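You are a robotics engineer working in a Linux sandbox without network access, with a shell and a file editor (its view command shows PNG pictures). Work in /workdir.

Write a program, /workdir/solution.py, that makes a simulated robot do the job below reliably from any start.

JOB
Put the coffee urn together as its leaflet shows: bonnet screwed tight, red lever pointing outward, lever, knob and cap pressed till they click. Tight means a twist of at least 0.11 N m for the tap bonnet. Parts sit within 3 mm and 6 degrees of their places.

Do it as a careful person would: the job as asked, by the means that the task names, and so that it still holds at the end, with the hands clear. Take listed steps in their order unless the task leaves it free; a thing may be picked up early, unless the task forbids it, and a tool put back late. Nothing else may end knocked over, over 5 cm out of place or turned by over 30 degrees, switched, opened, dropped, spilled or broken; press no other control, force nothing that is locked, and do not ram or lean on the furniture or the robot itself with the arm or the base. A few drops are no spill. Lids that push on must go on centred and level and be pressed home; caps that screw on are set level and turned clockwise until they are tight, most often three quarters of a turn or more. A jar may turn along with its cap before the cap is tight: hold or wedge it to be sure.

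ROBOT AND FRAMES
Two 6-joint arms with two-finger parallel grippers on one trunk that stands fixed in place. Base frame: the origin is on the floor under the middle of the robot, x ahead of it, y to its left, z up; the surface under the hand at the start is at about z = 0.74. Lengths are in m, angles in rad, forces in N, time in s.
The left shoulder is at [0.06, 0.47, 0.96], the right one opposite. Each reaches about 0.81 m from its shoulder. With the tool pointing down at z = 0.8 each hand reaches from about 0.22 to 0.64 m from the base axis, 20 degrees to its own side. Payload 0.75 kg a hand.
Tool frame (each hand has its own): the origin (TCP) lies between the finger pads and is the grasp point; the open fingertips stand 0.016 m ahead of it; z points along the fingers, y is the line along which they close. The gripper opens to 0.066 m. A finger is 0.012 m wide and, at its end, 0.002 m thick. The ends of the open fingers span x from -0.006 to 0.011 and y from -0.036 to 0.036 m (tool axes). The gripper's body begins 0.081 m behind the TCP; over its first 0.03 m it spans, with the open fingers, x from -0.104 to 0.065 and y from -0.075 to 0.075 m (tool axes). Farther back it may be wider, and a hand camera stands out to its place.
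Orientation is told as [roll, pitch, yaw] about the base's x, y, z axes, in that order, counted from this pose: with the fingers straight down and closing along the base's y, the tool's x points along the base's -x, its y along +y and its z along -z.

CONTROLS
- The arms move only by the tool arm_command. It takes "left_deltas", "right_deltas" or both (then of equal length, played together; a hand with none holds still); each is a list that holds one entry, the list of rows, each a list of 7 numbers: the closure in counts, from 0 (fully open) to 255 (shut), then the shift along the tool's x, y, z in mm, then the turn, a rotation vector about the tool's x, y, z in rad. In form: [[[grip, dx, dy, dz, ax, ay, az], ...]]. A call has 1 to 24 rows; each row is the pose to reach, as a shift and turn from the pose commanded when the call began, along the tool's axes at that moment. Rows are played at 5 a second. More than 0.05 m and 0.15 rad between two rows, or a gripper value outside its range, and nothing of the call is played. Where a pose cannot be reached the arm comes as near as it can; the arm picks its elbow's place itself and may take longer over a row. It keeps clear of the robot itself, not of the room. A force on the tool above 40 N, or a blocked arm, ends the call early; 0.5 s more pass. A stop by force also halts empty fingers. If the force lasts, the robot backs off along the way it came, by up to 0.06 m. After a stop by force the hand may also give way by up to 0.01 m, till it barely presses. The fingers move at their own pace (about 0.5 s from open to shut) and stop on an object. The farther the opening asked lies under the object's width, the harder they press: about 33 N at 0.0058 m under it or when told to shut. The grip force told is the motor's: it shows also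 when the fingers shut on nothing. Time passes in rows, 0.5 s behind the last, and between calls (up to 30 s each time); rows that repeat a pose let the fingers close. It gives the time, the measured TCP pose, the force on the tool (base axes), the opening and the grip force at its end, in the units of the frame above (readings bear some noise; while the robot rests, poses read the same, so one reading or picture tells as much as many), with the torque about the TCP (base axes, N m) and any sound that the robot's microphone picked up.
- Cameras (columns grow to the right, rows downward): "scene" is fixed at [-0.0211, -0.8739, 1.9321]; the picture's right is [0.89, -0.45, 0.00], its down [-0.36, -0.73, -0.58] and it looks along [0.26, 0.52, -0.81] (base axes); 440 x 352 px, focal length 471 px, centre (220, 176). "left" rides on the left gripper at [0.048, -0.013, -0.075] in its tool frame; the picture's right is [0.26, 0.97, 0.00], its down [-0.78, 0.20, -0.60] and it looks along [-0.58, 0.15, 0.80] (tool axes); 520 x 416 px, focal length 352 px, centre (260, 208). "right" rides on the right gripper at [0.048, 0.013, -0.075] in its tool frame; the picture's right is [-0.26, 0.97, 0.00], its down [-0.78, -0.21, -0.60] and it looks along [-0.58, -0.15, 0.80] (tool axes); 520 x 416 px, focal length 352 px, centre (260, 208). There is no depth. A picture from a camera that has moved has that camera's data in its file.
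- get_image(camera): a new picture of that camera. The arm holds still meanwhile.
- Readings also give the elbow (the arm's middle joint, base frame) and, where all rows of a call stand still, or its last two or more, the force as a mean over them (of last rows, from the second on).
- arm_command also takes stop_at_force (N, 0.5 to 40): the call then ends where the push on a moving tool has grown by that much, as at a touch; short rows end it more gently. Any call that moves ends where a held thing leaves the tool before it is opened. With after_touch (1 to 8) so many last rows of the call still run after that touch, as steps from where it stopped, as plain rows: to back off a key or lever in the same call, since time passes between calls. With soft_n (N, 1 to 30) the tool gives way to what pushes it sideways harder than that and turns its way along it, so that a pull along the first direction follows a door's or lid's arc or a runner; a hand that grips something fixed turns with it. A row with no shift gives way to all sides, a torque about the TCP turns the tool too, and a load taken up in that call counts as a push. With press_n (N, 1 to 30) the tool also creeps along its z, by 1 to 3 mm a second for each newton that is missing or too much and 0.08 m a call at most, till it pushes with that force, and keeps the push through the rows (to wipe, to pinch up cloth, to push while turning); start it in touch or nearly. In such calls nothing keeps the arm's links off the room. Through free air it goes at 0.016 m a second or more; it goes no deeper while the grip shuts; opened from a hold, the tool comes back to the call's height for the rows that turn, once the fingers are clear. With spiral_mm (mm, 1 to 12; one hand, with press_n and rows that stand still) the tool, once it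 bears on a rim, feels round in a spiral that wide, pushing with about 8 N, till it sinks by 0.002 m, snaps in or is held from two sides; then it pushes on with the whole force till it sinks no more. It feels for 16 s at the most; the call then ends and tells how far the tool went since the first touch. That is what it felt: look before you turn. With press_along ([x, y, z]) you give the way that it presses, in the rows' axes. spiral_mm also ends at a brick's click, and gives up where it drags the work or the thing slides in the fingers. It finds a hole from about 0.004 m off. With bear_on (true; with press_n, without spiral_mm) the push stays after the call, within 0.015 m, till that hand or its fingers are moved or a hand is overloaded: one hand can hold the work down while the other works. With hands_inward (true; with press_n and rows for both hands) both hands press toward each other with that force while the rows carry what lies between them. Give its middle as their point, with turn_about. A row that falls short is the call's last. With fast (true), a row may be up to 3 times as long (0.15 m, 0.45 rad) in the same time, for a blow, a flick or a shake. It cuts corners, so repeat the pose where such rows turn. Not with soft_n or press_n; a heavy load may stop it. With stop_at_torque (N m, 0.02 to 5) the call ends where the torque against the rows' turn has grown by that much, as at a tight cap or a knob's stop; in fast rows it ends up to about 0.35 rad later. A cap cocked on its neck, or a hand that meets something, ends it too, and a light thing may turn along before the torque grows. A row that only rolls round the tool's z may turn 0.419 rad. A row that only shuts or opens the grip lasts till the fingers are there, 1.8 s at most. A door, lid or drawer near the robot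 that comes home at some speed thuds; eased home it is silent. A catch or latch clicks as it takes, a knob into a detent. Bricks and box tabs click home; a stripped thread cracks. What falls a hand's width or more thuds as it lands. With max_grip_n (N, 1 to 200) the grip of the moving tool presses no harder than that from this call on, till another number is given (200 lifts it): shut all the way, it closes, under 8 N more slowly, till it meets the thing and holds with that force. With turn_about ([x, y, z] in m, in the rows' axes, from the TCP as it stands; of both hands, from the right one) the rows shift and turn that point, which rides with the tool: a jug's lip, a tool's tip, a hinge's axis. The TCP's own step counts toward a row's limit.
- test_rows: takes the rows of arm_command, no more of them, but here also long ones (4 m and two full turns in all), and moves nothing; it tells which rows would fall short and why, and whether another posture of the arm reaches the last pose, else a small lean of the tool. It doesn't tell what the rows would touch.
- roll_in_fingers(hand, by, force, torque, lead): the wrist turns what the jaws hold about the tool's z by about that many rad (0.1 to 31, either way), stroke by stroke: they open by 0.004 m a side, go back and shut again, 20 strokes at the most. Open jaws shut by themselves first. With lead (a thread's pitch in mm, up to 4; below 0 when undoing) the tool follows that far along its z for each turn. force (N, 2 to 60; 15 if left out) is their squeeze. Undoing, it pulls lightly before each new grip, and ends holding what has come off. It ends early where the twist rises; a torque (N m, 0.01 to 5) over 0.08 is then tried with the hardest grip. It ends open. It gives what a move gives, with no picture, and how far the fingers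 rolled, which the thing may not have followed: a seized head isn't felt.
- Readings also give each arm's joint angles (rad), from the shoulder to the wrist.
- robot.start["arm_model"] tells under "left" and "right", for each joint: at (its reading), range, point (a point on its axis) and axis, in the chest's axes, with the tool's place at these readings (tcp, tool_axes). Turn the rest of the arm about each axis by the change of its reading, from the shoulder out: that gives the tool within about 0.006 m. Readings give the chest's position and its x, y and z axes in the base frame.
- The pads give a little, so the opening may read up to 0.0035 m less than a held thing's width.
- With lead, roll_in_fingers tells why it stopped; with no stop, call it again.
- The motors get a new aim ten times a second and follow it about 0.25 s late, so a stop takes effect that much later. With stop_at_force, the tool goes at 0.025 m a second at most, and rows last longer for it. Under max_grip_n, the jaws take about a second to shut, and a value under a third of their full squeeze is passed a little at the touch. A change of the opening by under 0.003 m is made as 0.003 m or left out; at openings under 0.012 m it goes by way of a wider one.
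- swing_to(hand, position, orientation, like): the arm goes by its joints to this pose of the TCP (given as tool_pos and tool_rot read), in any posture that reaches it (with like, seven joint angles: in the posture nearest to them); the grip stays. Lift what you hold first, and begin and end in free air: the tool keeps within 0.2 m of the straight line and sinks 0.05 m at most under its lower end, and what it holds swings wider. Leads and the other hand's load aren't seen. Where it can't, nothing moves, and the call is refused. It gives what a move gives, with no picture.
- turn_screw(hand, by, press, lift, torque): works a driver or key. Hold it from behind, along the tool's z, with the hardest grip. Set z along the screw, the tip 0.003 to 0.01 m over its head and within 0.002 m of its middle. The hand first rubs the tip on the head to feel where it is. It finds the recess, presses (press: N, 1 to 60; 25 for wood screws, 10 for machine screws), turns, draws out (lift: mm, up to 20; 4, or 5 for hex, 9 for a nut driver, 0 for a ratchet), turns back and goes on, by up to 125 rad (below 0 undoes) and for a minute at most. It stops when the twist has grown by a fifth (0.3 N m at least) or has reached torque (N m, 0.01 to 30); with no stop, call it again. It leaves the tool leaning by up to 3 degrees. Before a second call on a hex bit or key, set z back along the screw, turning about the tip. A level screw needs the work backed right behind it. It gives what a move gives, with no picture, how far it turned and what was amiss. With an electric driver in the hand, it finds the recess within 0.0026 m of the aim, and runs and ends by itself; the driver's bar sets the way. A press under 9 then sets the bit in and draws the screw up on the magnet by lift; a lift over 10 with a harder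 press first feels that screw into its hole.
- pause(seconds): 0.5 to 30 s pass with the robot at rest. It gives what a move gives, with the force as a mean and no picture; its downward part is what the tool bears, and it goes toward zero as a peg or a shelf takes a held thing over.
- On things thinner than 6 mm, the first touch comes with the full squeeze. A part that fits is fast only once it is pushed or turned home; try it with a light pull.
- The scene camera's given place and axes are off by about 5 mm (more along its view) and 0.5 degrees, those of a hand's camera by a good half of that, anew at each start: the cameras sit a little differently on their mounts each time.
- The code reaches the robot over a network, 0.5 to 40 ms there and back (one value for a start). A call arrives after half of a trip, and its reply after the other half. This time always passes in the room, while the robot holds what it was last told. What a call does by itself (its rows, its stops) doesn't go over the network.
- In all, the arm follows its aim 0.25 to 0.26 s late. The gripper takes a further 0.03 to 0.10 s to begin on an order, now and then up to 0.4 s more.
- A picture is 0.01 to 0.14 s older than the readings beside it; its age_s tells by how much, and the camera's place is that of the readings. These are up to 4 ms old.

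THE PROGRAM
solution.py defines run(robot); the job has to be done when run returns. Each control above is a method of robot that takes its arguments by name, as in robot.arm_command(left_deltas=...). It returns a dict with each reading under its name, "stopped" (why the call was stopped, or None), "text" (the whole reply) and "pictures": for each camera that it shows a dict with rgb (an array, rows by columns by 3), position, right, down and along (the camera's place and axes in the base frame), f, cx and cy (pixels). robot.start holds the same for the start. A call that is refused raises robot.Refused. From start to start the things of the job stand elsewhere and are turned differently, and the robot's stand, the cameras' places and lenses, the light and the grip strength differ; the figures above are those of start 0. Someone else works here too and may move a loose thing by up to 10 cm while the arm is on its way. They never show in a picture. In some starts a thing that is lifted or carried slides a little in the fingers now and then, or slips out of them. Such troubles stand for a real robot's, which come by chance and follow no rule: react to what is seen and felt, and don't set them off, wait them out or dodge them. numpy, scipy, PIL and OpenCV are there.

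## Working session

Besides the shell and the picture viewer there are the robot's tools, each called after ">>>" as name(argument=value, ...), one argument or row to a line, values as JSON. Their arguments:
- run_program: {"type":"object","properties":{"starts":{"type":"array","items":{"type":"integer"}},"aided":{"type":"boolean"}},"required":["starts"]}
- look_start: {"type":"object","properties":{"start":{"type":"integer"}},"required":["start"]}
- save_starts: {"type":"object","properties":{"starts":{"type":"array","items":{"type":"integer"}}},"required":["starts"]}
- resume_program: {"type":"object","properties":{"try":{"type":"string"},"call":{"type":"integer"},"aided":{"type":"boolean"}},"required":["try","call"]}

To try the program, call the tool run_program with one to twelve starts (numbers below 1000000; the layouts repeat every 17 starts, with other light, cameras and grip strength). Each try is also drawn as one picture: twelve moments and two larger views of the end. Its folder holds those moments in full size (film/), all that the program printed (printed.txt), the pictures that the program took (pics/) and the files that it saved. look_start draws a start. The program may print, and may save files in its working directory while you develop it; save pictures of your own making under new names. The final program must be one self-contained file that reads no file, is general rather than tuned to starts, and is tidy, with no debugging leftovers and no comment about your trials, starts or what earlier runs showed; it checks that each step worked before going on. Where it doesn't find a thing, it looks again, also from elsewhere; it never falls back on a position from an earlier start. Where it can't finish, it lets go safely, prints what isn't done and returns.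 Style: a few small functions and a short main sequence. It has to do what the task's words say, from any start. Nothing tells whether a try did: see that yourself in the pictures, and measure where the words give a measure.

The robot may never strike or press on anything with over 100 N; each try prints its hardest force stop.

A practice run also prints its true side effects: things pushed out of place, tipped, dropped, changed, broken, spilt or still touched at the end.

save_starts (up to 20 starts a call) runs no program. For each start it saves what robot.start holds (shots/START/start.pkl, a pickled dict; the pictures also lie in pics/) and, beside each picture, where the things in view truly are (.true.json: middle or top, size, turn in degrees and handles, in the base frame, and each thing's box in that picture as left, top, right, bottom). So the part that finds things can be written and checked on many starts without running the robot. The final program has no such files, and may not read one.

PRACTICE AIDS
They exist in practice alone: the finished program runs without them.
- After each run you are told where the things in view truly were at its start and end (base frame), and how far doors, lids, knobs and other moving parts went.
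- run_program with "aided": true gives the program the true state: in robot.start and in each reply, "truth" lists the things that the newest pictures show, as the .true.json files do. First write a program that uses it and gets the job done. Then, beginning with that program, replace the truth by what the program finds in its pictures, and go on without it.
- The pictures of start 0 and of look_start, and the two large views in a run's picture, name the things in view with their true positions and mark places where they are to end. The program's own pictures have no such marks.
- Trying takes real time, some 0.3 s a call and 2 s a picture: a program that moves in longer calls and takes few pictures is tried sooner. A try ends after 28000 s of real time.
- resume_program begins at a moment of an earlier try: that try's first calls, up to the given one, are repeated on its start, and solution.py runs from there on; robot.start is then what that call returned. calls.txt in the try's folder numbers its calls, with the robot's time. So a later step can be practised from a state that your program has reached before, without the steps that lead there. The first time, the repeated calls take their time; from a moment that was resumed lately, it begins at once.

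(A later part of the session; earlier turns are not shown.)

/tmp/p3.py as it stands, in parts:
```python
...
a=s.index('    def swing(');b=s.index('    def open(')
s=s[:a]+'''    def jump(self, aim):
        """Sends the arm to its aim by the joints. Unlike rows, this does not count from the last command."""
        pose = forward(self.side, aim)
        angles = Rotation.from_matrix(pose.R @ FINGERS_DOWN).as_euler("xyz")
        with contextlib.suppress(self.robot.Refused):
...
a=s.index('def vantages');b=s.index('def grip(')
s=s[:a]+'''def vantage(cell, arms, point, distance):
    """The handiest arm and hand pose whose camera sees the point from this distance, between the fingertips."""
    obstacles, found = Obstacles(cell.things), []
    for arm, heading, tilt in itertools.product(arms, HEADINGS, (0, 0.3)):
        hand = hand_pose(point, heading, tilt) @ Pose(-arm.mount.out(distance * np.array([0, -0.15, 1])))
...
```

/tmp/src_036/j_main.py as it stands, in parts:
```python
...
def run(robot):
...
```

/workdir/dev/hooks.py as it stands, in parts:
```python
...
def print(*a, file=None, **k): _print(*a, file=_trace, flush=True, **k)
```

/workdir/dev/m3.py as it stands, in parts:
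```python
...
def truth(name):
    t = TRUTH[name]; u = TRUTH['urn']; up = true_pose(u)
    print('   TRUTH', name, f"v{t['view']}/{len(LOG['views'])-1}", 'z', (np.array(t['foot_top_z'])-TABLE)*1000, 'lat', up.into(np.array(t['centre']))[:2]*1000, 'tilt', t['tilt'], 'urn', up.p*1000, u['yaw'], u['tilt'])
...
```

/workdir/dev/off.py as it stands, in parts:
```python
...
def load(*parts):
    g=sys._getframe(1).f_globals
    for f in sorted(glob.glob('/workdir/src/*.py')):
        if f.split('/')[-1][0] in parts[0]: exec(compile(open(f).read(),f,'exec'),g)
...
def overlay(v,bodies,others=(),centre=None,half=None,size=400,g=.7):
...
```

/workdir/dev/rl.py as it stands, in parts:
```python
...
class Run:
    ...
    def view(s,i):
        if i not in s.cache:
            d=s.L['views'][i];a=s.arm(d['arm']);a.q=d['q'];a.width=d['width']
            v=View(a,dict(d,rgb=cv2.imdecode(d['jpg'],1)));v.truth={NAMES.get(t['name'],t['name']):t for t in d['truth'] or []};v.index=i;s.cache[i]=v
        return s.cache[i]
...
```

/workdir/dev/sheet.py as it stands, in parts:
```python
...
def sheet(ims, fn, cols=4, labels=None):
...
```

```bash
cd /workdir; f(){ grep -v "  fit" runs/038_start$1/trace.txt | sed -n "/== $2/,/== $3/p" | grep -vE "^  (push|expect|TEXT|jump)|^ (lowered|grip)" | sed -E "s/\{'name.*'centre': (\[[^]]*\]).*'tilt': ([0-9]+).*/\1 tilt \2/" | cut -c1-140 | awk '!/^==/' | head -${4:-40}; }; echo "## 123"; f 123 cap plunger 60; echo "## 119"; f 119 knob plunger; echo "## 133"; f 133 cap zzz; echo; grep -v "  fit" runs/038_start120/trace.txt | grep -B7 -m1 "no clear way"
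```

```text
## 123
 route right c0.6 tilt 20 None
DROP cap at [ 547.0 -333.0  899.0] t843/689 03:19:51
cap: the cap slipped out of the fingers
  MOVED cap v110->v111 [77.0 85.0  4.0] to [ 528.0 -374.0  752.0] tilt 180
STOCK t897/940 03:21:34 missing [] ["cap off 7 fallen False [0.528, -0.374, 0.752] tilt 180
 EXAM cap v132 q0.57 lean 177/180 at [ 532.0 -378.0  753.0] err [ 4.0 -4.0  1.0] tv132
 route right c9.6 tilt 140 [311.0  32.0 750.0]
  hold err [ 3.6 -0.8  1.9] lean 90/89 w18.9
 EXAM cap v137 q0.45 lean 88/87 at [305.0  40.0 751.0] err [ 1.0 -1.0  1.0] tv137
 route left c4.3 tilt -40 [271.0 -20.0 740.0]
  hold err [ 0.6 -0.5  1.6] lean 1/1 w18.4
 EXAM cap v143 q0.50 lean 0/0 at [275.0 -23.0 748.0] err [ 4.0 -2.0  0.0] tv143
 route right c0.4 tilt 20 None
  hold err [ 3.3 -2.7  1.6] lean 1/0 w18.9
  hold err [ 3.4 -3.1  1.4] lean 0/1 w18.9
 engaged h158.0 lat [ 0.6 -0.0]
 INSPECT cap True 0.42 d[-0.5  0.1  1.1] lean 0.2 yaw 0 fast False TRUE v153 d[-0.2 -0.3 -0.5] tilt 0 yaw -172 urn [537.0  41.0] -93.0 0
 TAMP
 INSPECT cap True 0.26 d[-0.1  0.5  0.6] lean 0.3 yaw 0 fast False TRUE v159 d[ 0.8  0.8 -0.5] tilt 0 yaw -171 urn [537.0  41.0] -93.0 0
 AGAIN
  hold err [ 3.4 -3.7  1.3] lean 1/0 w18.9
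 engaged h156.9 lat [-0.1  0.3]
 INSPECT cap True 0.40 d[-0.4  0.3  1.1] lean 0.2 yaw 0 fast False TRUE v162 d[-0.2 -0.3 -0.5] tilt 0 yaw -170 urn [537.0  41.0] -93.0 0
 TAMP
 INSPECT cap True 0.37 d[-0.1  0.7  0.8] lean 0.5 yaw 0 fast False TRUE v168 d[ 0.8  0.8 -0.5] tilt 0 yaw -169 urn [537.0  41.0] -93.0 0
 AGAIN
  hold err [ 4.3 -3.5  1.2] lean 1/0 w18.6
 engaged h157.1 lat [1.5 1.4]
 INSPECT cap True 0.34 d[-0.3  0.3  0.9] lean 0.3 yaw 0 fast False TRUE v171 d[-0.2 -0.3 -0.5] tilt 0 yaw -168 urn [537.0  41.0] -93.0 0
 TAMP
cap: the cap does not sit right
STOCK t1478/1522 03:32:31 missing [] []
 INSPECT cap True 0.39 d[0.0 0.4 1.1] lean 0.4 yaw 0 fast False TRUE v198 d[ 0.8  0.8 -0.5] tilt 0 yaw -166 urn [537.0  41.0] -93.0 0
 INSPECT cap True 0.25 d[-0.0  0.5  0.6] lean 0.3 yaw 0 fast False TRUE v200 d[ 0.8  0.8 -0.5] tilt 0 yaw -166 urn [537.0  41.0] -93.0 0
 TAMP
 INSPECT cap True 0.32 d[-0.3  0.3  0.8] lean 0.2 yaw 0 fast False TRUE v206 d[-0.2 -0.3 -0.5] tilt 0 yaw -164 urn [537.0  41.0] -93.0 0
 AGAIN
  hold err [ 3.3 -3.4  0.1] lean 0/1 w18.6
 engaged h156.8 lat [ 0.2 -0.1]
 INSPECT cap True 0.40 d[ 0.1 -0.4  1.1] lean 0.2 yaw 0 fast False TRUE v209 d[ 0.9 -1.2 -0.5] tilt 0 yaw -164 urn [537.0  41.0] -93.0 0
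 TAMP
 INSPECT cap True 0.31 d[ 0.5 -0.0  0.8] lean 0.3 yaw 0 fast False TRUE v215 d[ 0.8 -0.2 -0.5] tilt 0 yaw -163 urn [537.0  41.0] -93.0 0
 AGAIN
  hold err [ 3.2 -2.9  0.2] lean 1/0 w18.6
 engaged h156.6 lat [0.2 0.4]
 INSPECT cap True 0.52 d[-0.5  0.0  1.5] lean 0.2 yaw 0 fast False TRUE v218 d[-0.2 -0.3 -0.5] tilt 0 yaw -162 urn [537.0  41.0] -93.0 0
 TAMP
cap: the cap does not sit right
STOCK t1824/1868 03:38:33 missing [] []
 INSPECT cap True 0.31 d[-0.1  0.5  0.7] lean 0.3 yaw 0 fast False TRUE v245 d[ 0.8  0.8 -0.5] tilt 0 yaw -161 urn [537.0  41.0] -93.0 0
 INSPECT cap True 0.40 d[-0.1  0.6  1.0] lean 0.3 yaw 0 fast False TRUE v247 d[ 0.8  0.8 -0.5] tilt 0 yaw -161 urn [537.0  41.0] -93.0 0
 TAMP
 INSPECT cap True 0.39 d[-0.1  0.7  1.0] lean 0.5 yaw 0 fast False TRUE v253 d[ 0.8  0.8 -0.5] tilt 0 yaw -160 urn [537.0  41.0] -93.0 0
 AGAIN
  hold err [ 4.0 -2.8  2.5] lean 1/0 w18.4
 engaged h157.1 lat [1.1 0.9]
 INSPECT cap True 0.52 d[ 0.0 -0.2  1.6] lean 0.2 yaw 0 fast False TRUE v256 d[ 0.8 -0.2 -0.5] tilt 0 yaw -159 urn [537.0  41.0] -93.0 0
 TAMP
 INSPECT cap True 0.32 d[0.1 0.2 0.9] lean 0.4 yaw 0 fast False TRUE v262 d[ 0.8 -0.2 -0.5] tilt 0 yaw -157 urn [537.0  41.0] -93.0 0
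 AGAIN
## 119
 route left c1.7 tilt 50 None
DROP knob at [475.0 191.0 898.0] t1074/1248 03:26:19
knob: the knob slipped out of the fingers
  MOVED knob v182->v183 [ 121.0 -247.0    7.0] to [457.0 176.0 761.0] tilt 69
STOCK t1308/1350 03:27:51 missing [] ["knob off 3 fallen False [0.457, 0.176, 0.761] tilt 69
 EXAM knob v204 q0.47 lean 3/69 at [457.0 177.0 759.0] err [ 0.0  1.0 -2.0] tv204
 route left c1.5 tilt 40 None
  hold err [3.3 3.8 0.9] lean 1/69 w34.3
  hold err [ 0.1  5.1 -2.6] lean 0/69 w34.3
 engaged h198.7 lat [-0.2 -0.3]
 INSPECT knob False 3.66 d[1.3 2.6 7.1] lean 22.0 yaw 2 fast False TRUE v214 d[-0.1  0.5  6.1] tilt 61 yaw -117 urn [524.0 -53.0] -97.0 0
knob: the knob is not on the urn
STOCK t1502/1544 03:31:46 missing [] ["knob off 212 fallen False [0.524, -0.054, 0.958] tilt 61
 INSPECT knob False 4.17 d[1.3 3.2 7.6] lean 25.0 yaw 1 fast False TRUE v237 d[-0.1  0.5  6.1] tilt 61 yaw -117 urn [524.0 -53.0] -97.0 0
knob: no camera gets near enough
STOCK t1633/1676 03:33:59 missing [] ["knob off 230 fallen False [0.524, -0.054, 0.958] tilt 61
 EXAM knob v260 q0.30 lean 87/61 at [720.0  68.0 765.0] err [ 196.0  122.0 -193.0] tv260
 INSPECT knob False 1.02 d[ 1.0 -2.7 -3.0] lean 1.5 yaw -0 fast False TRUE v262 d[-0.1  0.5  6.1] tilt 61 yaw -117 urn [524.0 -53.0] -97.0 0
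knob: there is no way to take the knob
STOCK t1803/1845 03:39:00 missing [] ["knob off 117 fallen False [0.524, -0.054, 0.958] tilt 61
## 133
 route right c1.7 tilt 0 None
DROP cap at [ 462.0 -323.0  917.0] t1566/1450 03:33:39
cap: the cap slipped out of the fingers
  MOVED cap v220->v221 [189.0 131.0   4.0] to [ 460.0 -324.0  756.0] tilt 0
STOCK t1624/1666 03:35:58 missing [] ["cap off 325 fallen True [0.46, -0.324, 0.756] tilt 0
cap: no camera gets near enough
STOCK t1733/1776 03:37:37 missing [] ["cap off 325 fallen True [0.46, -0.324, 0.756] tilt 0
cap: no camera gets near enough
STOCK t1831/1873 03:39:33 missing [] ["cap off 326 fallen False [0.46, -0.324, 0.756] tilt 0
cap: no camera gets near enough
STOCK t1939/1980 03:41:20 missing [] ["cap off 292 fallen False [0.46, -0.324, 0.756] tilt 0
 route right c0.9 tilt 40 None
DROP pump at [ 561.0 -395.0  884.0] t2040/1980 03:42:04
pump: the pump slipped out of the fingers
  MOVED pump v305->v306 [-100.0  116.0  -54.0] to [ 394.0 -428.0  759.0] tilt 98
STOCK t2099/2142 03:44:32 missing [] ["pump off 414 fallen False [0.458, -0.322, 0.756] tilt 0
 EXAM pump v328 q0.21 lean 1/98 at [ 717.0 -180.0  813.0] err [323.0 248.0  54.0] tv328
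 INSPECT pump False 3.99 d[-0.6  0.1 12.0] lean 17.2 yaw 3 fast False TRUE v330 d[ 31.6 411.2 -91.8] tilt 98 yaw -146 urn [544.0 -44.0] -107
pump: the pump was not found
STOCK t2245/2288 03:47:14 missing [] ["pump off 439 fallen False [0.458, -0.322, 0.756] tilt 0
 EXAM pump v353 q0.22 lean 97/98 at [ 729.0 -158.0  755.0] err [335.0 270.0  -4.0] tv353
 INSPECT pump False 0.02 d[ 0.0 -0.0  0.0] lean 0.1 yaw 0 fast False TRUE v355 d[ 31.6 411.2 -91.8] tilt 98 yaw -146 urn [544.0 -44.0] -107.
pump: the pump was not found
END t2349/2344 03:48:07 ['plunger+1', 'spring+2', 'seal+1', 'tube+1', 'cap FAILED', 'pump FAILED']

== tube t670/715 03:15:07
  expect tube v114 0.45
 EXAM tube v114 q0.45 lean 89/90 at [ 592.0 -137.0  747.0] err [-5.0  1.0  1.0] tv114
 route right c8.0 tilt 90 [ 403.0 -183.0  746.0]
  expect tube v115 0.58
  expect tube v116 0.58
 grip w10.5 g26.9
tube: the right arm has no clear way
```

```bash
cd /workdir; grep -h "INSPECT tube" runs/038_start1{23,33}/trace.txt | cut -c1-140; grep -v "  fit" runs/038_start123/trace.txt | sed -n '/== tube/,/== cap/p' | grep -E "EXAM|route|MOVED|DROP"; grep -h "INSPECT cap" runs/029*/trace.txt | cut -c1-120 | head -5;  grep -v "  fit" runs/038_start123/trace.txt | sed -n '/engaged h158.0/,/AGAIN/p' | cut -c1-110; ls start0/pics shots/0; cat shots/0/pics/*scene*.true.json | python3 -c "
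import json,sys
for t in json.load(sys.stdin):
    if 'tube' in t['name'] or 'seal' in t['name']: print(t)" 2>/dev/null | cut -c1-400
```

```text
 INSPECT tube True 0.33 d[-1.0  0.1 -0.5] lean 0.6 yaw -0 fast False TRUE v106 d[-0.2 -0.3 -0.0] tilt 180 yaw 122 urn [537.0  41.0] -93.0 0
 INSPECT tube True 0.29 d[ 0.7  0.2 -1.5] lean 0.2 yaw 0 fast False TRUE v216 d[ 0.3 -0.5 -0.0] tilt 0 yaw 104 urn [544.0 -44.0] -107.0 0
 route right c0.5 tilt 20 None
DROP tube at [ 487.0 -285.0  845.0] t589/550 03:15:49
  MOVED tube v74->v75 [ 73.0   5.0 -50.0] to [ 528.0 -345.0  755.0] tilt 85
 EXAM tube v96 q0.64 lean 85/85 at [ 531.0 -350.0  754.0] err [ 3.0 -5.0 -1.0] tv96
 route right c3.0 tilt 60 None
 INSPECT cap True 0.17 d[-0.2  0.1  0.5] lean 0.3 yaw -0 fast True TRUE v108 d[ 1.0 -1.0 -0.5] tilt 0 yaw -137 urn [559.
 INSPECT cap True 0.58 d[-0.3  0.2  1.7] lean 0.1 yaw 0 fast False TRUE v155 d[-0.6  0.2  1.5] tilt 0 yaw -97 urn [527.0
 INSPECT cap True 0.11 d[-0.1  0.2  0.3] lean 0.1 yaw 0 fast True TRUE v161 d[-0.6  0.2 -0.5] tilt 0 yaw -95 urn [527.0 
 INSPECT cap True 0.03 d[ 0.1  0.1 -0.2] lean 0.2 yaw 0 fast True TRUE v124 d[-0.6  0.2 -0.5] tilt 0 yaw 4 urn [533.0  -
 INSPECT cap True 0.23 d[ 0.4  0.5 -1.2] lean 0.2 yaw 0 fast True TRUE v115 d[-0.3 -0.7 -0.5] tilt 0 yaw 37 urn [524.0  
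 engaged h158.0 lat [ 0.6 -0.0]
  push r 2 left [1.2 0.3 7.5] F [5.0 4.0 9.2] w18.9
  push r 4 left [1.4 0.1 7.5] F [-3.2 -2.2  9.1] w18.9
  push r 7 left [1.6 0.1 7.5] F [ 0.2 -1.1 13.4] w18.9
  push r 10 left [ 1.3 -0.4  7.4] F [ 4.7  4.2 18.2] w18.9
  push r 12 left [ 0.1 -1.1  7.1] F [-0.2  0.3 18.5] w18.9
  expect urn v153 0.55
 INSPECT cap True 0.42 d[-0.5  0.1  1.1] lean 0.2 yaw 0 fast False TRUE v153 d[-0.2 -0.3 -0.5] tilt 0 yaw -172
 TAMP
  expect urn v155 0.62
  expect urn v157 0.63
 lowered l left [ 0.3 -1.2 10.5] F [-2.1  1.1  1.3]
  push l 5 left [ 0.3 -1.0 10.6] F [ 0.0 -0.1  9.6] w16.6
  push l 10 left [ 0.2 -0.9 10.6] F [ 4.4 -3.8 14.0] w16.6
 lowered r left [-0.4  0.5  8.7] F [ 0.6 -0.2  2.5]
  push r 2 left [-0.1  0.5  8.7] F [2.8 1.8 6.6] w4.6
  push r 5 left [-0.5  0.9  8.5] F [ 2.8  1.2 12.8] w4.6
  push r 8 left [-1.4  0.2  8.4] F [-1.6 -0.5 14.4] w4.6
  push r 10 left [-2.0 -0.2  8.3] F [-1.2 -2.3 17.3] w4.6
  push r 13 left [-3.1 -0.9  8.2] F [ 0.1 -0.2 18.6] w4.6
  push r 16 left [-4.6 -2.2  8.1] F [-6.1 -5.3 21.3] w4.6
  push r 19 left [-5.2 -2.8  8.0] F [-3.5 -1.2 27.1] w4.6
  push r 22 left [-5.7 -3.8  8.1] F [-7.4 -4.3 29.3] w4.6
  push r 22 left [-5.3 -3.8  8.4] F [-6.1 -4.0 29.7] w4.6
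  expect urn v159 0.55
 INSPECT cap True 0.26 d[-0.1  0.5  0.6] lean 0.3 yaw 0 fast False TRUE v159 d[ 0.8  0.8 -0.5] tilt 0 yaw -171
 AGAIN
shots/0:
pics
start.pkl

start0/pics:
000_left.json
000_left.png
000_right.json
000_right.png
000_scene.json
000_scene.png
```

```bash
cd /workdir/dev; python3 - <<'E'
from rl import *
ims=[]
for run,vs in(('038_start123',(95,96,105,106)),('038_start133',(215,216)),('038_start120',(113,114))):
    r=Run(run)
    for i in vs:
        v=r.view(i);t=v.truth.get('tube')
        if t: ims.append((overlay(v,[],[],np.array(t['centre']),.07,390),f"{run[-3:]} v{i} tilt {t['tilt']}"))
sheet([x[0] for x in ims],'/workdir/view/a.png',4,[x[1] for x in ims])
print(t)
E
cd ..; for f in runs/0{27,29,33,35,38}*/trace.txt; do grep -v "  fit" $f | awk -v f=${f:5:12} '/^== /{n=$2} n=="seal"&&/push r/{if($3>m)m=$3} n=="seal"&&/INSPECT seal True/{match($0,/tilt [0-9]+/); t=substr($0,RSTART,RLENGTH); match($0,/TRUE v[0-9]+ d\[[^]]*\]/); printf "%s maxpush %s %s %s\n", f,m,t,substr($0,RSTART+9,RLENGTH-9); m=0}' | tail -1; done | sort -k5,5n | awk '{print}' | tail -42
```

```text
{'name': 'gauge tube', 'centre': [0.597, -0.138, 0.746], 'size': [0.012, 0.012, 0.122], 'yaw': -141.0, 'tilt': 90, 'foot_top_z': [0.738, 0.754]}
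027_start125 maxpush 16 tilt 0 d[1.3 0.2 0.8]
027_start131 maxpush 25 tilt 0  d[ 0.8 -0.2  0.8]
029_start141 maxpush 16 tilt 0 d[1.0 0.0 1.8]
029_start147 maxpush 20 tilt 0 d[-0.3 -0.7  1.8]
029_start148 maxpush 22 tilt 0  d[0.1 0.3 1.8]
029_start149 maxpush 18 tilt 0 d[-0.9 -0.4  1.8]
033_start81/ maxpush 25 tilt 0 d[-1.3 -0.5  1.8]
035_start132 maxpush 16 tilt 0  d[-0.9 -0.4  1.8]
038_start125 maxpush 12 tilt 0 d[0.1 0.2 1.8]
027_start130 maxpush 15 tilt 1 d[-0.3 -0.7  0.8]
029_start151 maxpush 25 tilt 1  d[-0.7 -0.1  1.8]
033_start131 maxpush 25 tilt 1 d[-1.0  0.0  1.8]
033_start148 maxpush 25 tilt 1 d[-0.3 -0.5  1.8]
035_start119 maxpush 20 tilt 1  d[-0.2  0.4  1.8]
035_start121 maxpush 21 tilt 1  d[-0.6 -0.0  1.8]
035_start124 maxpush 23 tilt 1  d[0.0 0.0 1.8]
038_start120 maxpush 16 tilt 1 d[-0.7  1.0  1.8]
038_start123 maxpush 24 tilt 1 d[ 0.8 -0.2  1.8]
038_start133 maxpush 25 tilt 1  d[ 0.3 -0.5  1.8]
027_start129 maxpush 23 tilt 2 d[0.0 0.0 0.8]
029_start156 maxpush 19 tilt 2  d[0.5 0.0 1.8]
033_start126 maxpush 23 tilt 2 d[0.6 0.1 1.8]
027_start126 maxpush 15 tilt 4 d[-0.4  0.1  0.8]
029_start145 maxpush 25 tilt 4  d[-0.6  0.2  1.8]
027_start124 maxpush 12 tilt 6 d[0.0 1.4 2.8]
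027_start128 maxpush 15 tilt 7  d[1.2 2.0 2.8]
035_start131 maxpush 25 tilt 177  d[1.0 0.0 1.8]
035_start129 maxpush 25 tilt 178  d[ 0.3 -0.5  1.8]
029_start144 maxpush 17 tilt 179  d[-0.6  0.2  1.8]
027_start127 maxpush 15 tilt 180  d[0.2 0.5 0.8]
038_start128 maxpush 19 tilt 180 d[0.4 0.7 1.8]
```

View /workdir/view/a.png

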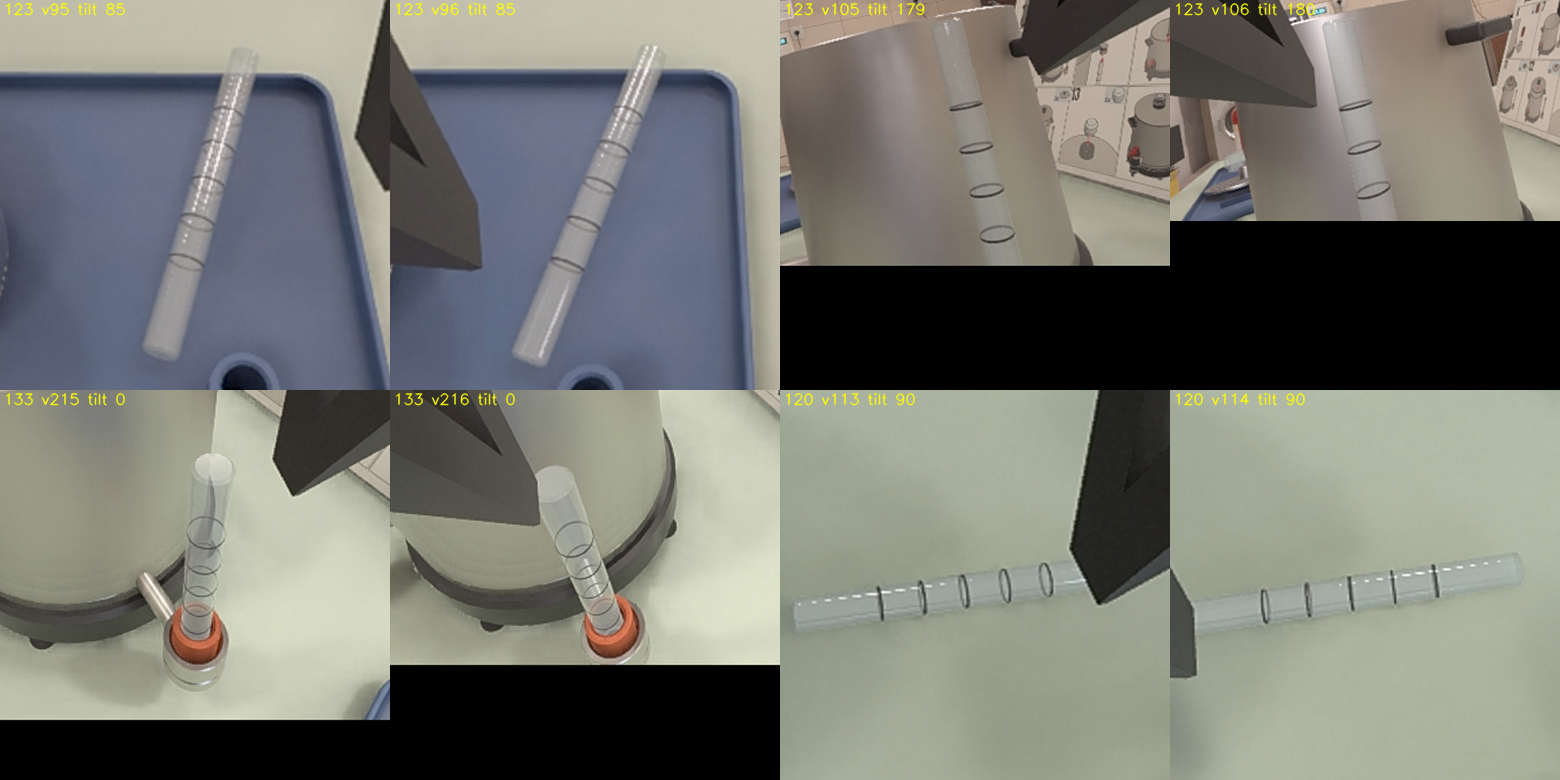

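```bash
cd /workdir; wc -l src/*.py solution.py; cat dev/mk.sh
```

```text
   162 src/a_kin.py
   175 src/b_view.py
   248 src/c_model.py
   138 src/d_arm.py
   333 src/e_plan.py
   123 src/f_find.py
   156 src/g_cell.py
   268 src/h_moves.py
   338 src/i_steps.py
    47 src/j_main.py
  1988 solution.py
  3976 total
#!/bin/bash
# usage: mk.sh [dev tails...]
cd /workdir; cat src/*.py > solution.py; for t in "$@"; do cat dev/$t.py >> solution.py; done; python3 -m py_compile solution.py && wc -l solution.py
```

```bash
cd /workdir; cat src/f_find.py
```

```text
# ----------------------------------------------------------------- finding

STEEL, BLACK = (-0.1, 0.06, 0.08), (-1.3, 0.1, 0.06)
RED, RUST, CLEAR = (-1.0, 0.06, 1.1), (-1.3, -0.24, 0.83), (-0.1, 0.1, -0.02)
# Points of each part (mm) with the tints that show there. The parts are looked for in this order.
MARKS = {
    "lid": {(0, 0, 30): (-2.2, 0.22, 0.02), (0, 50, 15): STEEL, (0, -50, 15): STEEL},
    "basket": {(0, 30, 25): STEEL, (0, -30, 25): STEEL},
    "spreader": {(0, 35, 3): STEEL, (0, -35, 3): STEEL},
    "pump": {(0, 0, 5): STEEL},
    "lever": {(0, 0, 14): RED, (32, 0, 14): RED},
    "seal": {(0, 0, 6): RUST, (0, 0, 20): RUST},
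    "bonnet": {(0, 0, 14): BLACK},
    "plunger": {(0, 0, 14): STEEL, (0, 0, 52): BLACK},
    "cap": {(0, 0, 9): STEEL},
    "spring": {(0, 0, 8): (-0.7, 0.12, 0.06)},
    "knob": {(0, 0, 15): CLEAR},
    "tube": {(0, 0, height): (-0.3, 0.14, -0.03) for height in (40, 70, 100)},
}
GRID = 0.0025


class Search:
    """Looks for parts in a set of views. What has been found hides its pixels from later searches."""

    def __init__(self, views, trays, known=(), doubts=()):
        self.views, self.trays, self.doubts = views, trays, doubts
        self.tints = [cv2.blur(view.tints(), (4, 4)) for view in views]
        self.edges = [self.edge_maps(view) for view in views]
        self.open = [view.clear.copy() for view in views]
        for body in known:
            self.explain(body)

    @staticmethod
    def edge_maps(view):
        """For eight directions, how clearly an edge runs near each pixel."""
        pixels = np.dstack(np.meshgrid(np.arange(view.rgb.shape[1]), np.arange(view.rgb.shape[0])))
        strengths = [view.edge_strength(pixels, rot_z(k * np.pi / 8)[:2, 0]) for k in range(8)]
        return np.array([cv2.dilate((s / (s + 4)).astype(np.float32), np.ones((3, 3))) for s in strengths])

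    def explain(self, body):
        for view, mask in zip(self.views, self.open):
            for name, solid, frame in body.solids(SHAPES):
                points = frame.out(solid.outline(frame.into(view.camera.p), 0.005)[:, :3])
                if name != "tube" and view.camera.into(points)[:, 2].min() > 0.02:
                    for part in np.array_split(view.pixels(points[np.argsort(points[:, 2])]), 2 if name == "pump" else 1):
                        cv2.fillConvexPoly(mask, cv2.convexHull(part.round().astype(np.int32)), 0)

    def colour_match(self, marks, attitude, places):
        """For each view and place: whether the marks are in view, and how well their colours agree."""
        points = places[:, None] + attitude.out(np.array(list(marks)) * MM)
        wanted = np.array(list(marks.values()))
        leeway = [0.6, 0.08, 0.035] + np.abs(wanted[:, 2:]) * [0, 0.1, 0.2]
        shown, match = [], []
        for view, tints, mask in zip(self.views, self.tints, self.open):
            pixels = view.pixels(points)
            shown.append(sample(mask, pixels).all((1, 2)))
            match.append(np.exp(-0.3 * (((sample(tints, pixels) - wanted) / leeway)**2).sum(2)).mean(1))
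        return np.array(shown), np.array(match)

    def edge_match(self, body, shifts):
        """For each view and each small shift of the body: how much of its outline is in view, and how well it shows."""
        shown, match = np.zeros((2, len(self.views), len(shifts)))
        for k, (view, maps, mask) in enumerate(zip(self.views, self.edges, self.open)):
            points, tangents = body.edges(view, gap=5)
            pixels, normals = view.normals(points, tangents)
            if view.shows(pixels).any():
                some = slice(None, None, 1 + len(points) // 80)
                u, v = np.clip(view.pixels(points[some] + shifts[:, None]).round().astype(int), 0, np.array(mask.shape[::-1]) - 1).T
                direction = np.round(bearing(normals[some].T) / np.pi * 8).astype(int)[:, None] % 8
                shown[k], match[k] = mask[v, u].mean(0), (mask[v, u] * maps[direction, v, u]).sum(0) / (mask[v, u].sum(0) + 3)
        return shown, match

    def best(self, body, attitudes, places, marks=None):
        """The score and pose of the likeliest place and attitude for the body."""
        trials = []
        for attitude in attitudes:
            colour = np.ones(len(places))
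            if marks:
                colour = pooled(*self.colour_match(marks, attitude, places))
            for tile in tiles(places, colour > 0.35):
                trials.append((colour[tile].max(), attitude, places[tile], colour[tile]))
        scores = [(0.0, None)]
        for _, attitude, spots, colour in sorted(trials, key=lambda trial: -trial[0])[:250]:
            body.pose = attitude + spots.mean(0)
            score = pooled(*self.edge_match(body, spots - spots.mean(0))) * np.sqrt(colour)
            score -= 0.05 * sum(norm((spots - place)[:, :2]) < 0.025 for name, place in self.doubts if name == body.name)
            scores.append((score.max(), attitude + spots[score.argmax()]))
        return max(scores, key=lambda entry: entry[0])

    def part(self, name, low, high, kinds):
        body, propped = Body(name, Pose()), UP * (0.008 if name == "spreader" else 0)
        poses = [pose + propped for kind in kinds for pose in attitudes(name, kind)]
        score, body.pose = self.best(body, poses, ground(self.trays, low, high, GRID), MARKS[name])
        return score, body

    def part_at(self, name, pose):
        body = Body(name, pose)
        shifts = np.mgrid[-4:5, -4:5, :1].reshape(3, -1).T * 2 * MM
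        score, body.pose = self.best(body, [pose + -body.middle], body.middle + shifts)
        return score, body

    def urn(self, pieces, low, high):
        pot = Body("pot", Pose())
        score, pose = self.best(pot, [Pose()], ground([], low, high, GRID)[::2])
        urn = Body("urn", pose, pieces)
        turns = [Pose(R=rot_z(yaw)) for yaw in np.radians(np.arange(120, 240, 1.5))]
        second, urn.pose = self.best(urn.only(("tap", "gauge")), turns, pose.p[None])
        return min(score, second), urn


def pooled(shown, match):
    """The mean over the views that show a place, with a little doubt where these are few."""
    return (shown * match).sum(0) / (shown.sum(0) + 0.4)


def tiles(places, chosen):
    """The indices of the chosen places, in groups that lie close together."""
    index = np.flatnonzero(chosen)
    keys = (places[index, :2] // 0.05) @ [1, 1000]
    return [index[keys == key] for key in np.unique(keys)]
```

```bash
cd /workdir; cat src/g_cell.py
```

```text
# ------------------------------------------------------------------- scene

PARKED = (0.27, 0.42, 1.08, -1.15, 0.6)
SURVEY = [(0.38, 0.16, 1.03, -2.0, -0.5), (0.28, 0.20, 1.03, -0.3, -0.4), (0.32, 0.04, 1.03, 1.2, -0.3), (0.50, 0.10, 1.03, 1.6, -0.5),
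          (0.50, 0.22, 1.03, 1.4, -0.4), (0.36, 0.25, 1.02, 0.9, 0.2), (0.43, 0.46, 1.01, 0.3, -0.4), (0.52, 0.39, 1.02, -1.1, -0.4),
          (0.25, 0.52, 1.02, -1.5, -0.4), (0.33, 0.28, 1.02, -0.9, 0.15)]
HALVES = {"right": ((0.18, -0.7), (0.74, 0.06)), "left": ((0.18, -0.06), (0.74, 0.66))}
LEFT_TRAY_PARTS = ("lid", "spreader", "knob")
TUBE_HOLDER = np.array([35, -85, 4]) * MM


def station(arm, x, y, z, heading=0.0, tilt=0.0):
    """A pose given for the left arm, mirrored for the right one."""
    return hand_pose((x, arm.side * y, z), arm.side * heading, tilt)


class Cell:
    """The two arms and what is known about the things on the table."""

    def __init__(self, robot):
        self.arms = [Arm(robot, "right"), Arm(robot, "left")]
        self.bodies = {}
        self.pieces = {piece: Pose() for piece in ("pot", "handles", "tap", "gauge")}
        self.surveys = 0
        self.job = None  # the part that is on its way to the urn or has not passed its check there yet
        self.put_aside = None  # the part that was last put down for another try
        self.doubts = []  # names of parts and places at which they have been tried for

    @property
    def urn(self):
        return self.bodies["urn"]

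    @property
    def things(self):
        return list(self.bodies.values())

    def other(self, arm):
        return self.arms[arm is self.arms[0]]

    def obstacles(self, arm):
        return Obstacles([body for body in self.things if body is not arm.held])

    def travel(self, arm, goal):
        """Takes the hand to its goal. Before it comes near the urn, the other hand's camera looks whether that is in its place."""
        other, end = self.other(arm), arm.joints(goal)
        if not (arm.steadying or other.steadying):
            self.park(other)
            if norm((goal.p - self.urn.pose.p)[:2]) < 0.22 < norm((arm.pose.p - self.urn.pose.p)[:2]):
                self.go(arm, raised(arm, end, np.clip(1.02 - goal.p[2], 0.02, 0.1)))
                self.watch(other)
        self.go(arm, end)

    def go(self, arm, end):
        for q in way_to(arm, end, self.obstacles(arm)):
            arm.swing(q)

    def park(self, arm):
        goal = station(arm, *PARKED)
        if norm(arm.pose.p - goal.p) > 0.03:
            self.go(arm, arm.joints(goal))

    def watch(self, arm):
        """Makes sure, with the parked hand's camera, that the urn still stands in its place."""
        arm.open()
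        urn = self.urn.only(self.pieces)
        guesses = [(urn.pose, spread(sideways, 4 * MM, 0.01, 0.05), handicap) for sideways, handicap in ((6 * MM, 0), (40 * MM, 0.1))]
        refit_among(urn, [arm.look()], [], guesses)
        if norm(urn.pose.p - self.urn.pose.p) > 0.028:
            raise Trouble("the urn has been moved")

    def reachable(self, arm, pose, posture):
        q = arm.joints(pose)
        return joint_room(q) > 0 and np.abs(q - posture).max() < 1.2 and self.obstacles(arm).room(arm, q, arm.width) > 1.5


def survey(arm, offset):
    """Looks over the arm's half of the table and calibrates the arm on the way. Returns the views and the tray."""
    views = []
    arm.open()
    for x, y, z, heading, tilt in SURVEY:
        arm.swing(arm.joints(station(arm, x, y, z, heading + offset, tilt)))
        views.append(arm.look())
    arm.swing(arm.joints(station(arm, *PARKED)))
    calibrate_mount(arm, views)
    calibrate_colour(arm, views)
    for view in views:
        view.place()
        view.mask_fingers()
    return views, Body(f"{arm.name} tray", calibrate_arm(arm, views))


def confirm_part(name, searches, poses):
    """The part, if it shows clearly in one of these poses. The spreader's many holes lend some support to any outline."""
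    found = [searches["left" if pose.p[1] > 0 else "right"].part_at(name, pose) for pose in poses]
    return max([(0.5 if name == "spreader" else 0.38, None), *found], key=lambda entry: entry[0])[1]


def find_part(name, searches):
    """Looks where the part belongs first. Another place or a lying part has to match clearly better."""
    near, far = ("left", "right") if name in LEFT_TRAY_PARTS else ("right", "left")
    standing, fallen = ["standing"], ["lying", "inverted"]
    best = 0.12, None
    for side, kinds, handicap in ((near, standing, 0), (near, fallen, 0.06), (far, standing, 0.04), (far, fallen, 0.08)):
        if best[0] < 0.4:
            score, body = searches[side].part(name, *HALVES[side], kinds)
            best = max(best, (score - handicap, body), key=lambda entry: entry[0])
    return best[1]


def find_things(cell, views, trays):
    """Finds the urn, then the loose parts that are where they are expected, then the others."""
    expected = {name: [cell.bodies[name].pose] if name in cell.bodies else [] for name in MARKS}
    expected["tube"].append(Pose(trays[0].pose.out(TUBE_HOLDER)))
    everywhere = views["right"] + views["left"]
    score, urn = Search(everywhere, trays).urn(cell.pieces, (0.33, -0.25), (0.7, 0.25))
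    if score < 0.2:
        raise Trouble("the urn is not in view")
    cell.bodies = {body.name: body for body in (*trays, urn)}
    searches = {side: Search(views[side], trays, [urn], cell.doubts) for side in views}
    for everywhere_else, name in itertools.product((False, True), MARKS):
        if name not in cell.pieces and name not in cell.bodies:
            part = find_part(name, searches) if everywhere_else else confirm_part(name, searches, expected[name])
            if part:
                cell.bodies[name] = part
                for search in searches.values():
                    search.explain(part)
    for part in cell.things[3:]:
        close = sorted(everywhere, key=lambda view: norm(view.camera.p - part.pose.p) + (not view.shows(view.pixels(part.pose.p))))
        locate(part, close[:3], cell.things, 2 * MM)


def locate(part, views, others, leeway):
    """Refits a loose part. Unless it looks clearly askew, it is taken to rest as it was thought to."""
    turn = 0.1 if part.name == "lever" or part.fallen else 0.01
    lean = 0.1 if part.name == "lever" else 0.01
    steady, askew, far = spread(leeway, 0.5 * leeway, lean, turn), spread(leeway, 0.7 * leeway, 0.1, turn), spread(2.5 * leeway, 2 * leeway, lean, turn)
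    guesses = [(part.pose, steady, 0), (part.pose, askew, 0.05), (part.pose, far, 0.05)]
    refit_among(part, views, others, guesses + swivelled(part, UP, steady))


def swivelled(part, axis, doubt):
    """Further guesses for the lever, which easily swivels about its hub."""
    angles = np.radians([-4, 4, -8, 8, -13, 13, -19, 19, -26, 26, -34, 34]) if FITS[part.name].keyed else []
    return [(Pose(part.pose.p, rot(angle * axis) @ part.pose.R), doubt, 0.04) for angle in angles]


def take_stock(cell):
    """Surveys the whole table, each time from somewhat other angles."""
    offset, views, trays = 0.25 * np.sin(2 * cell.surveys), {}, []
    cell.surveys += 1
    for arm in cell.arms:
        views[arm.name], tray = survey(arm, offset)
        trays.append(tray)
    find_things(cell, views, trays)
```

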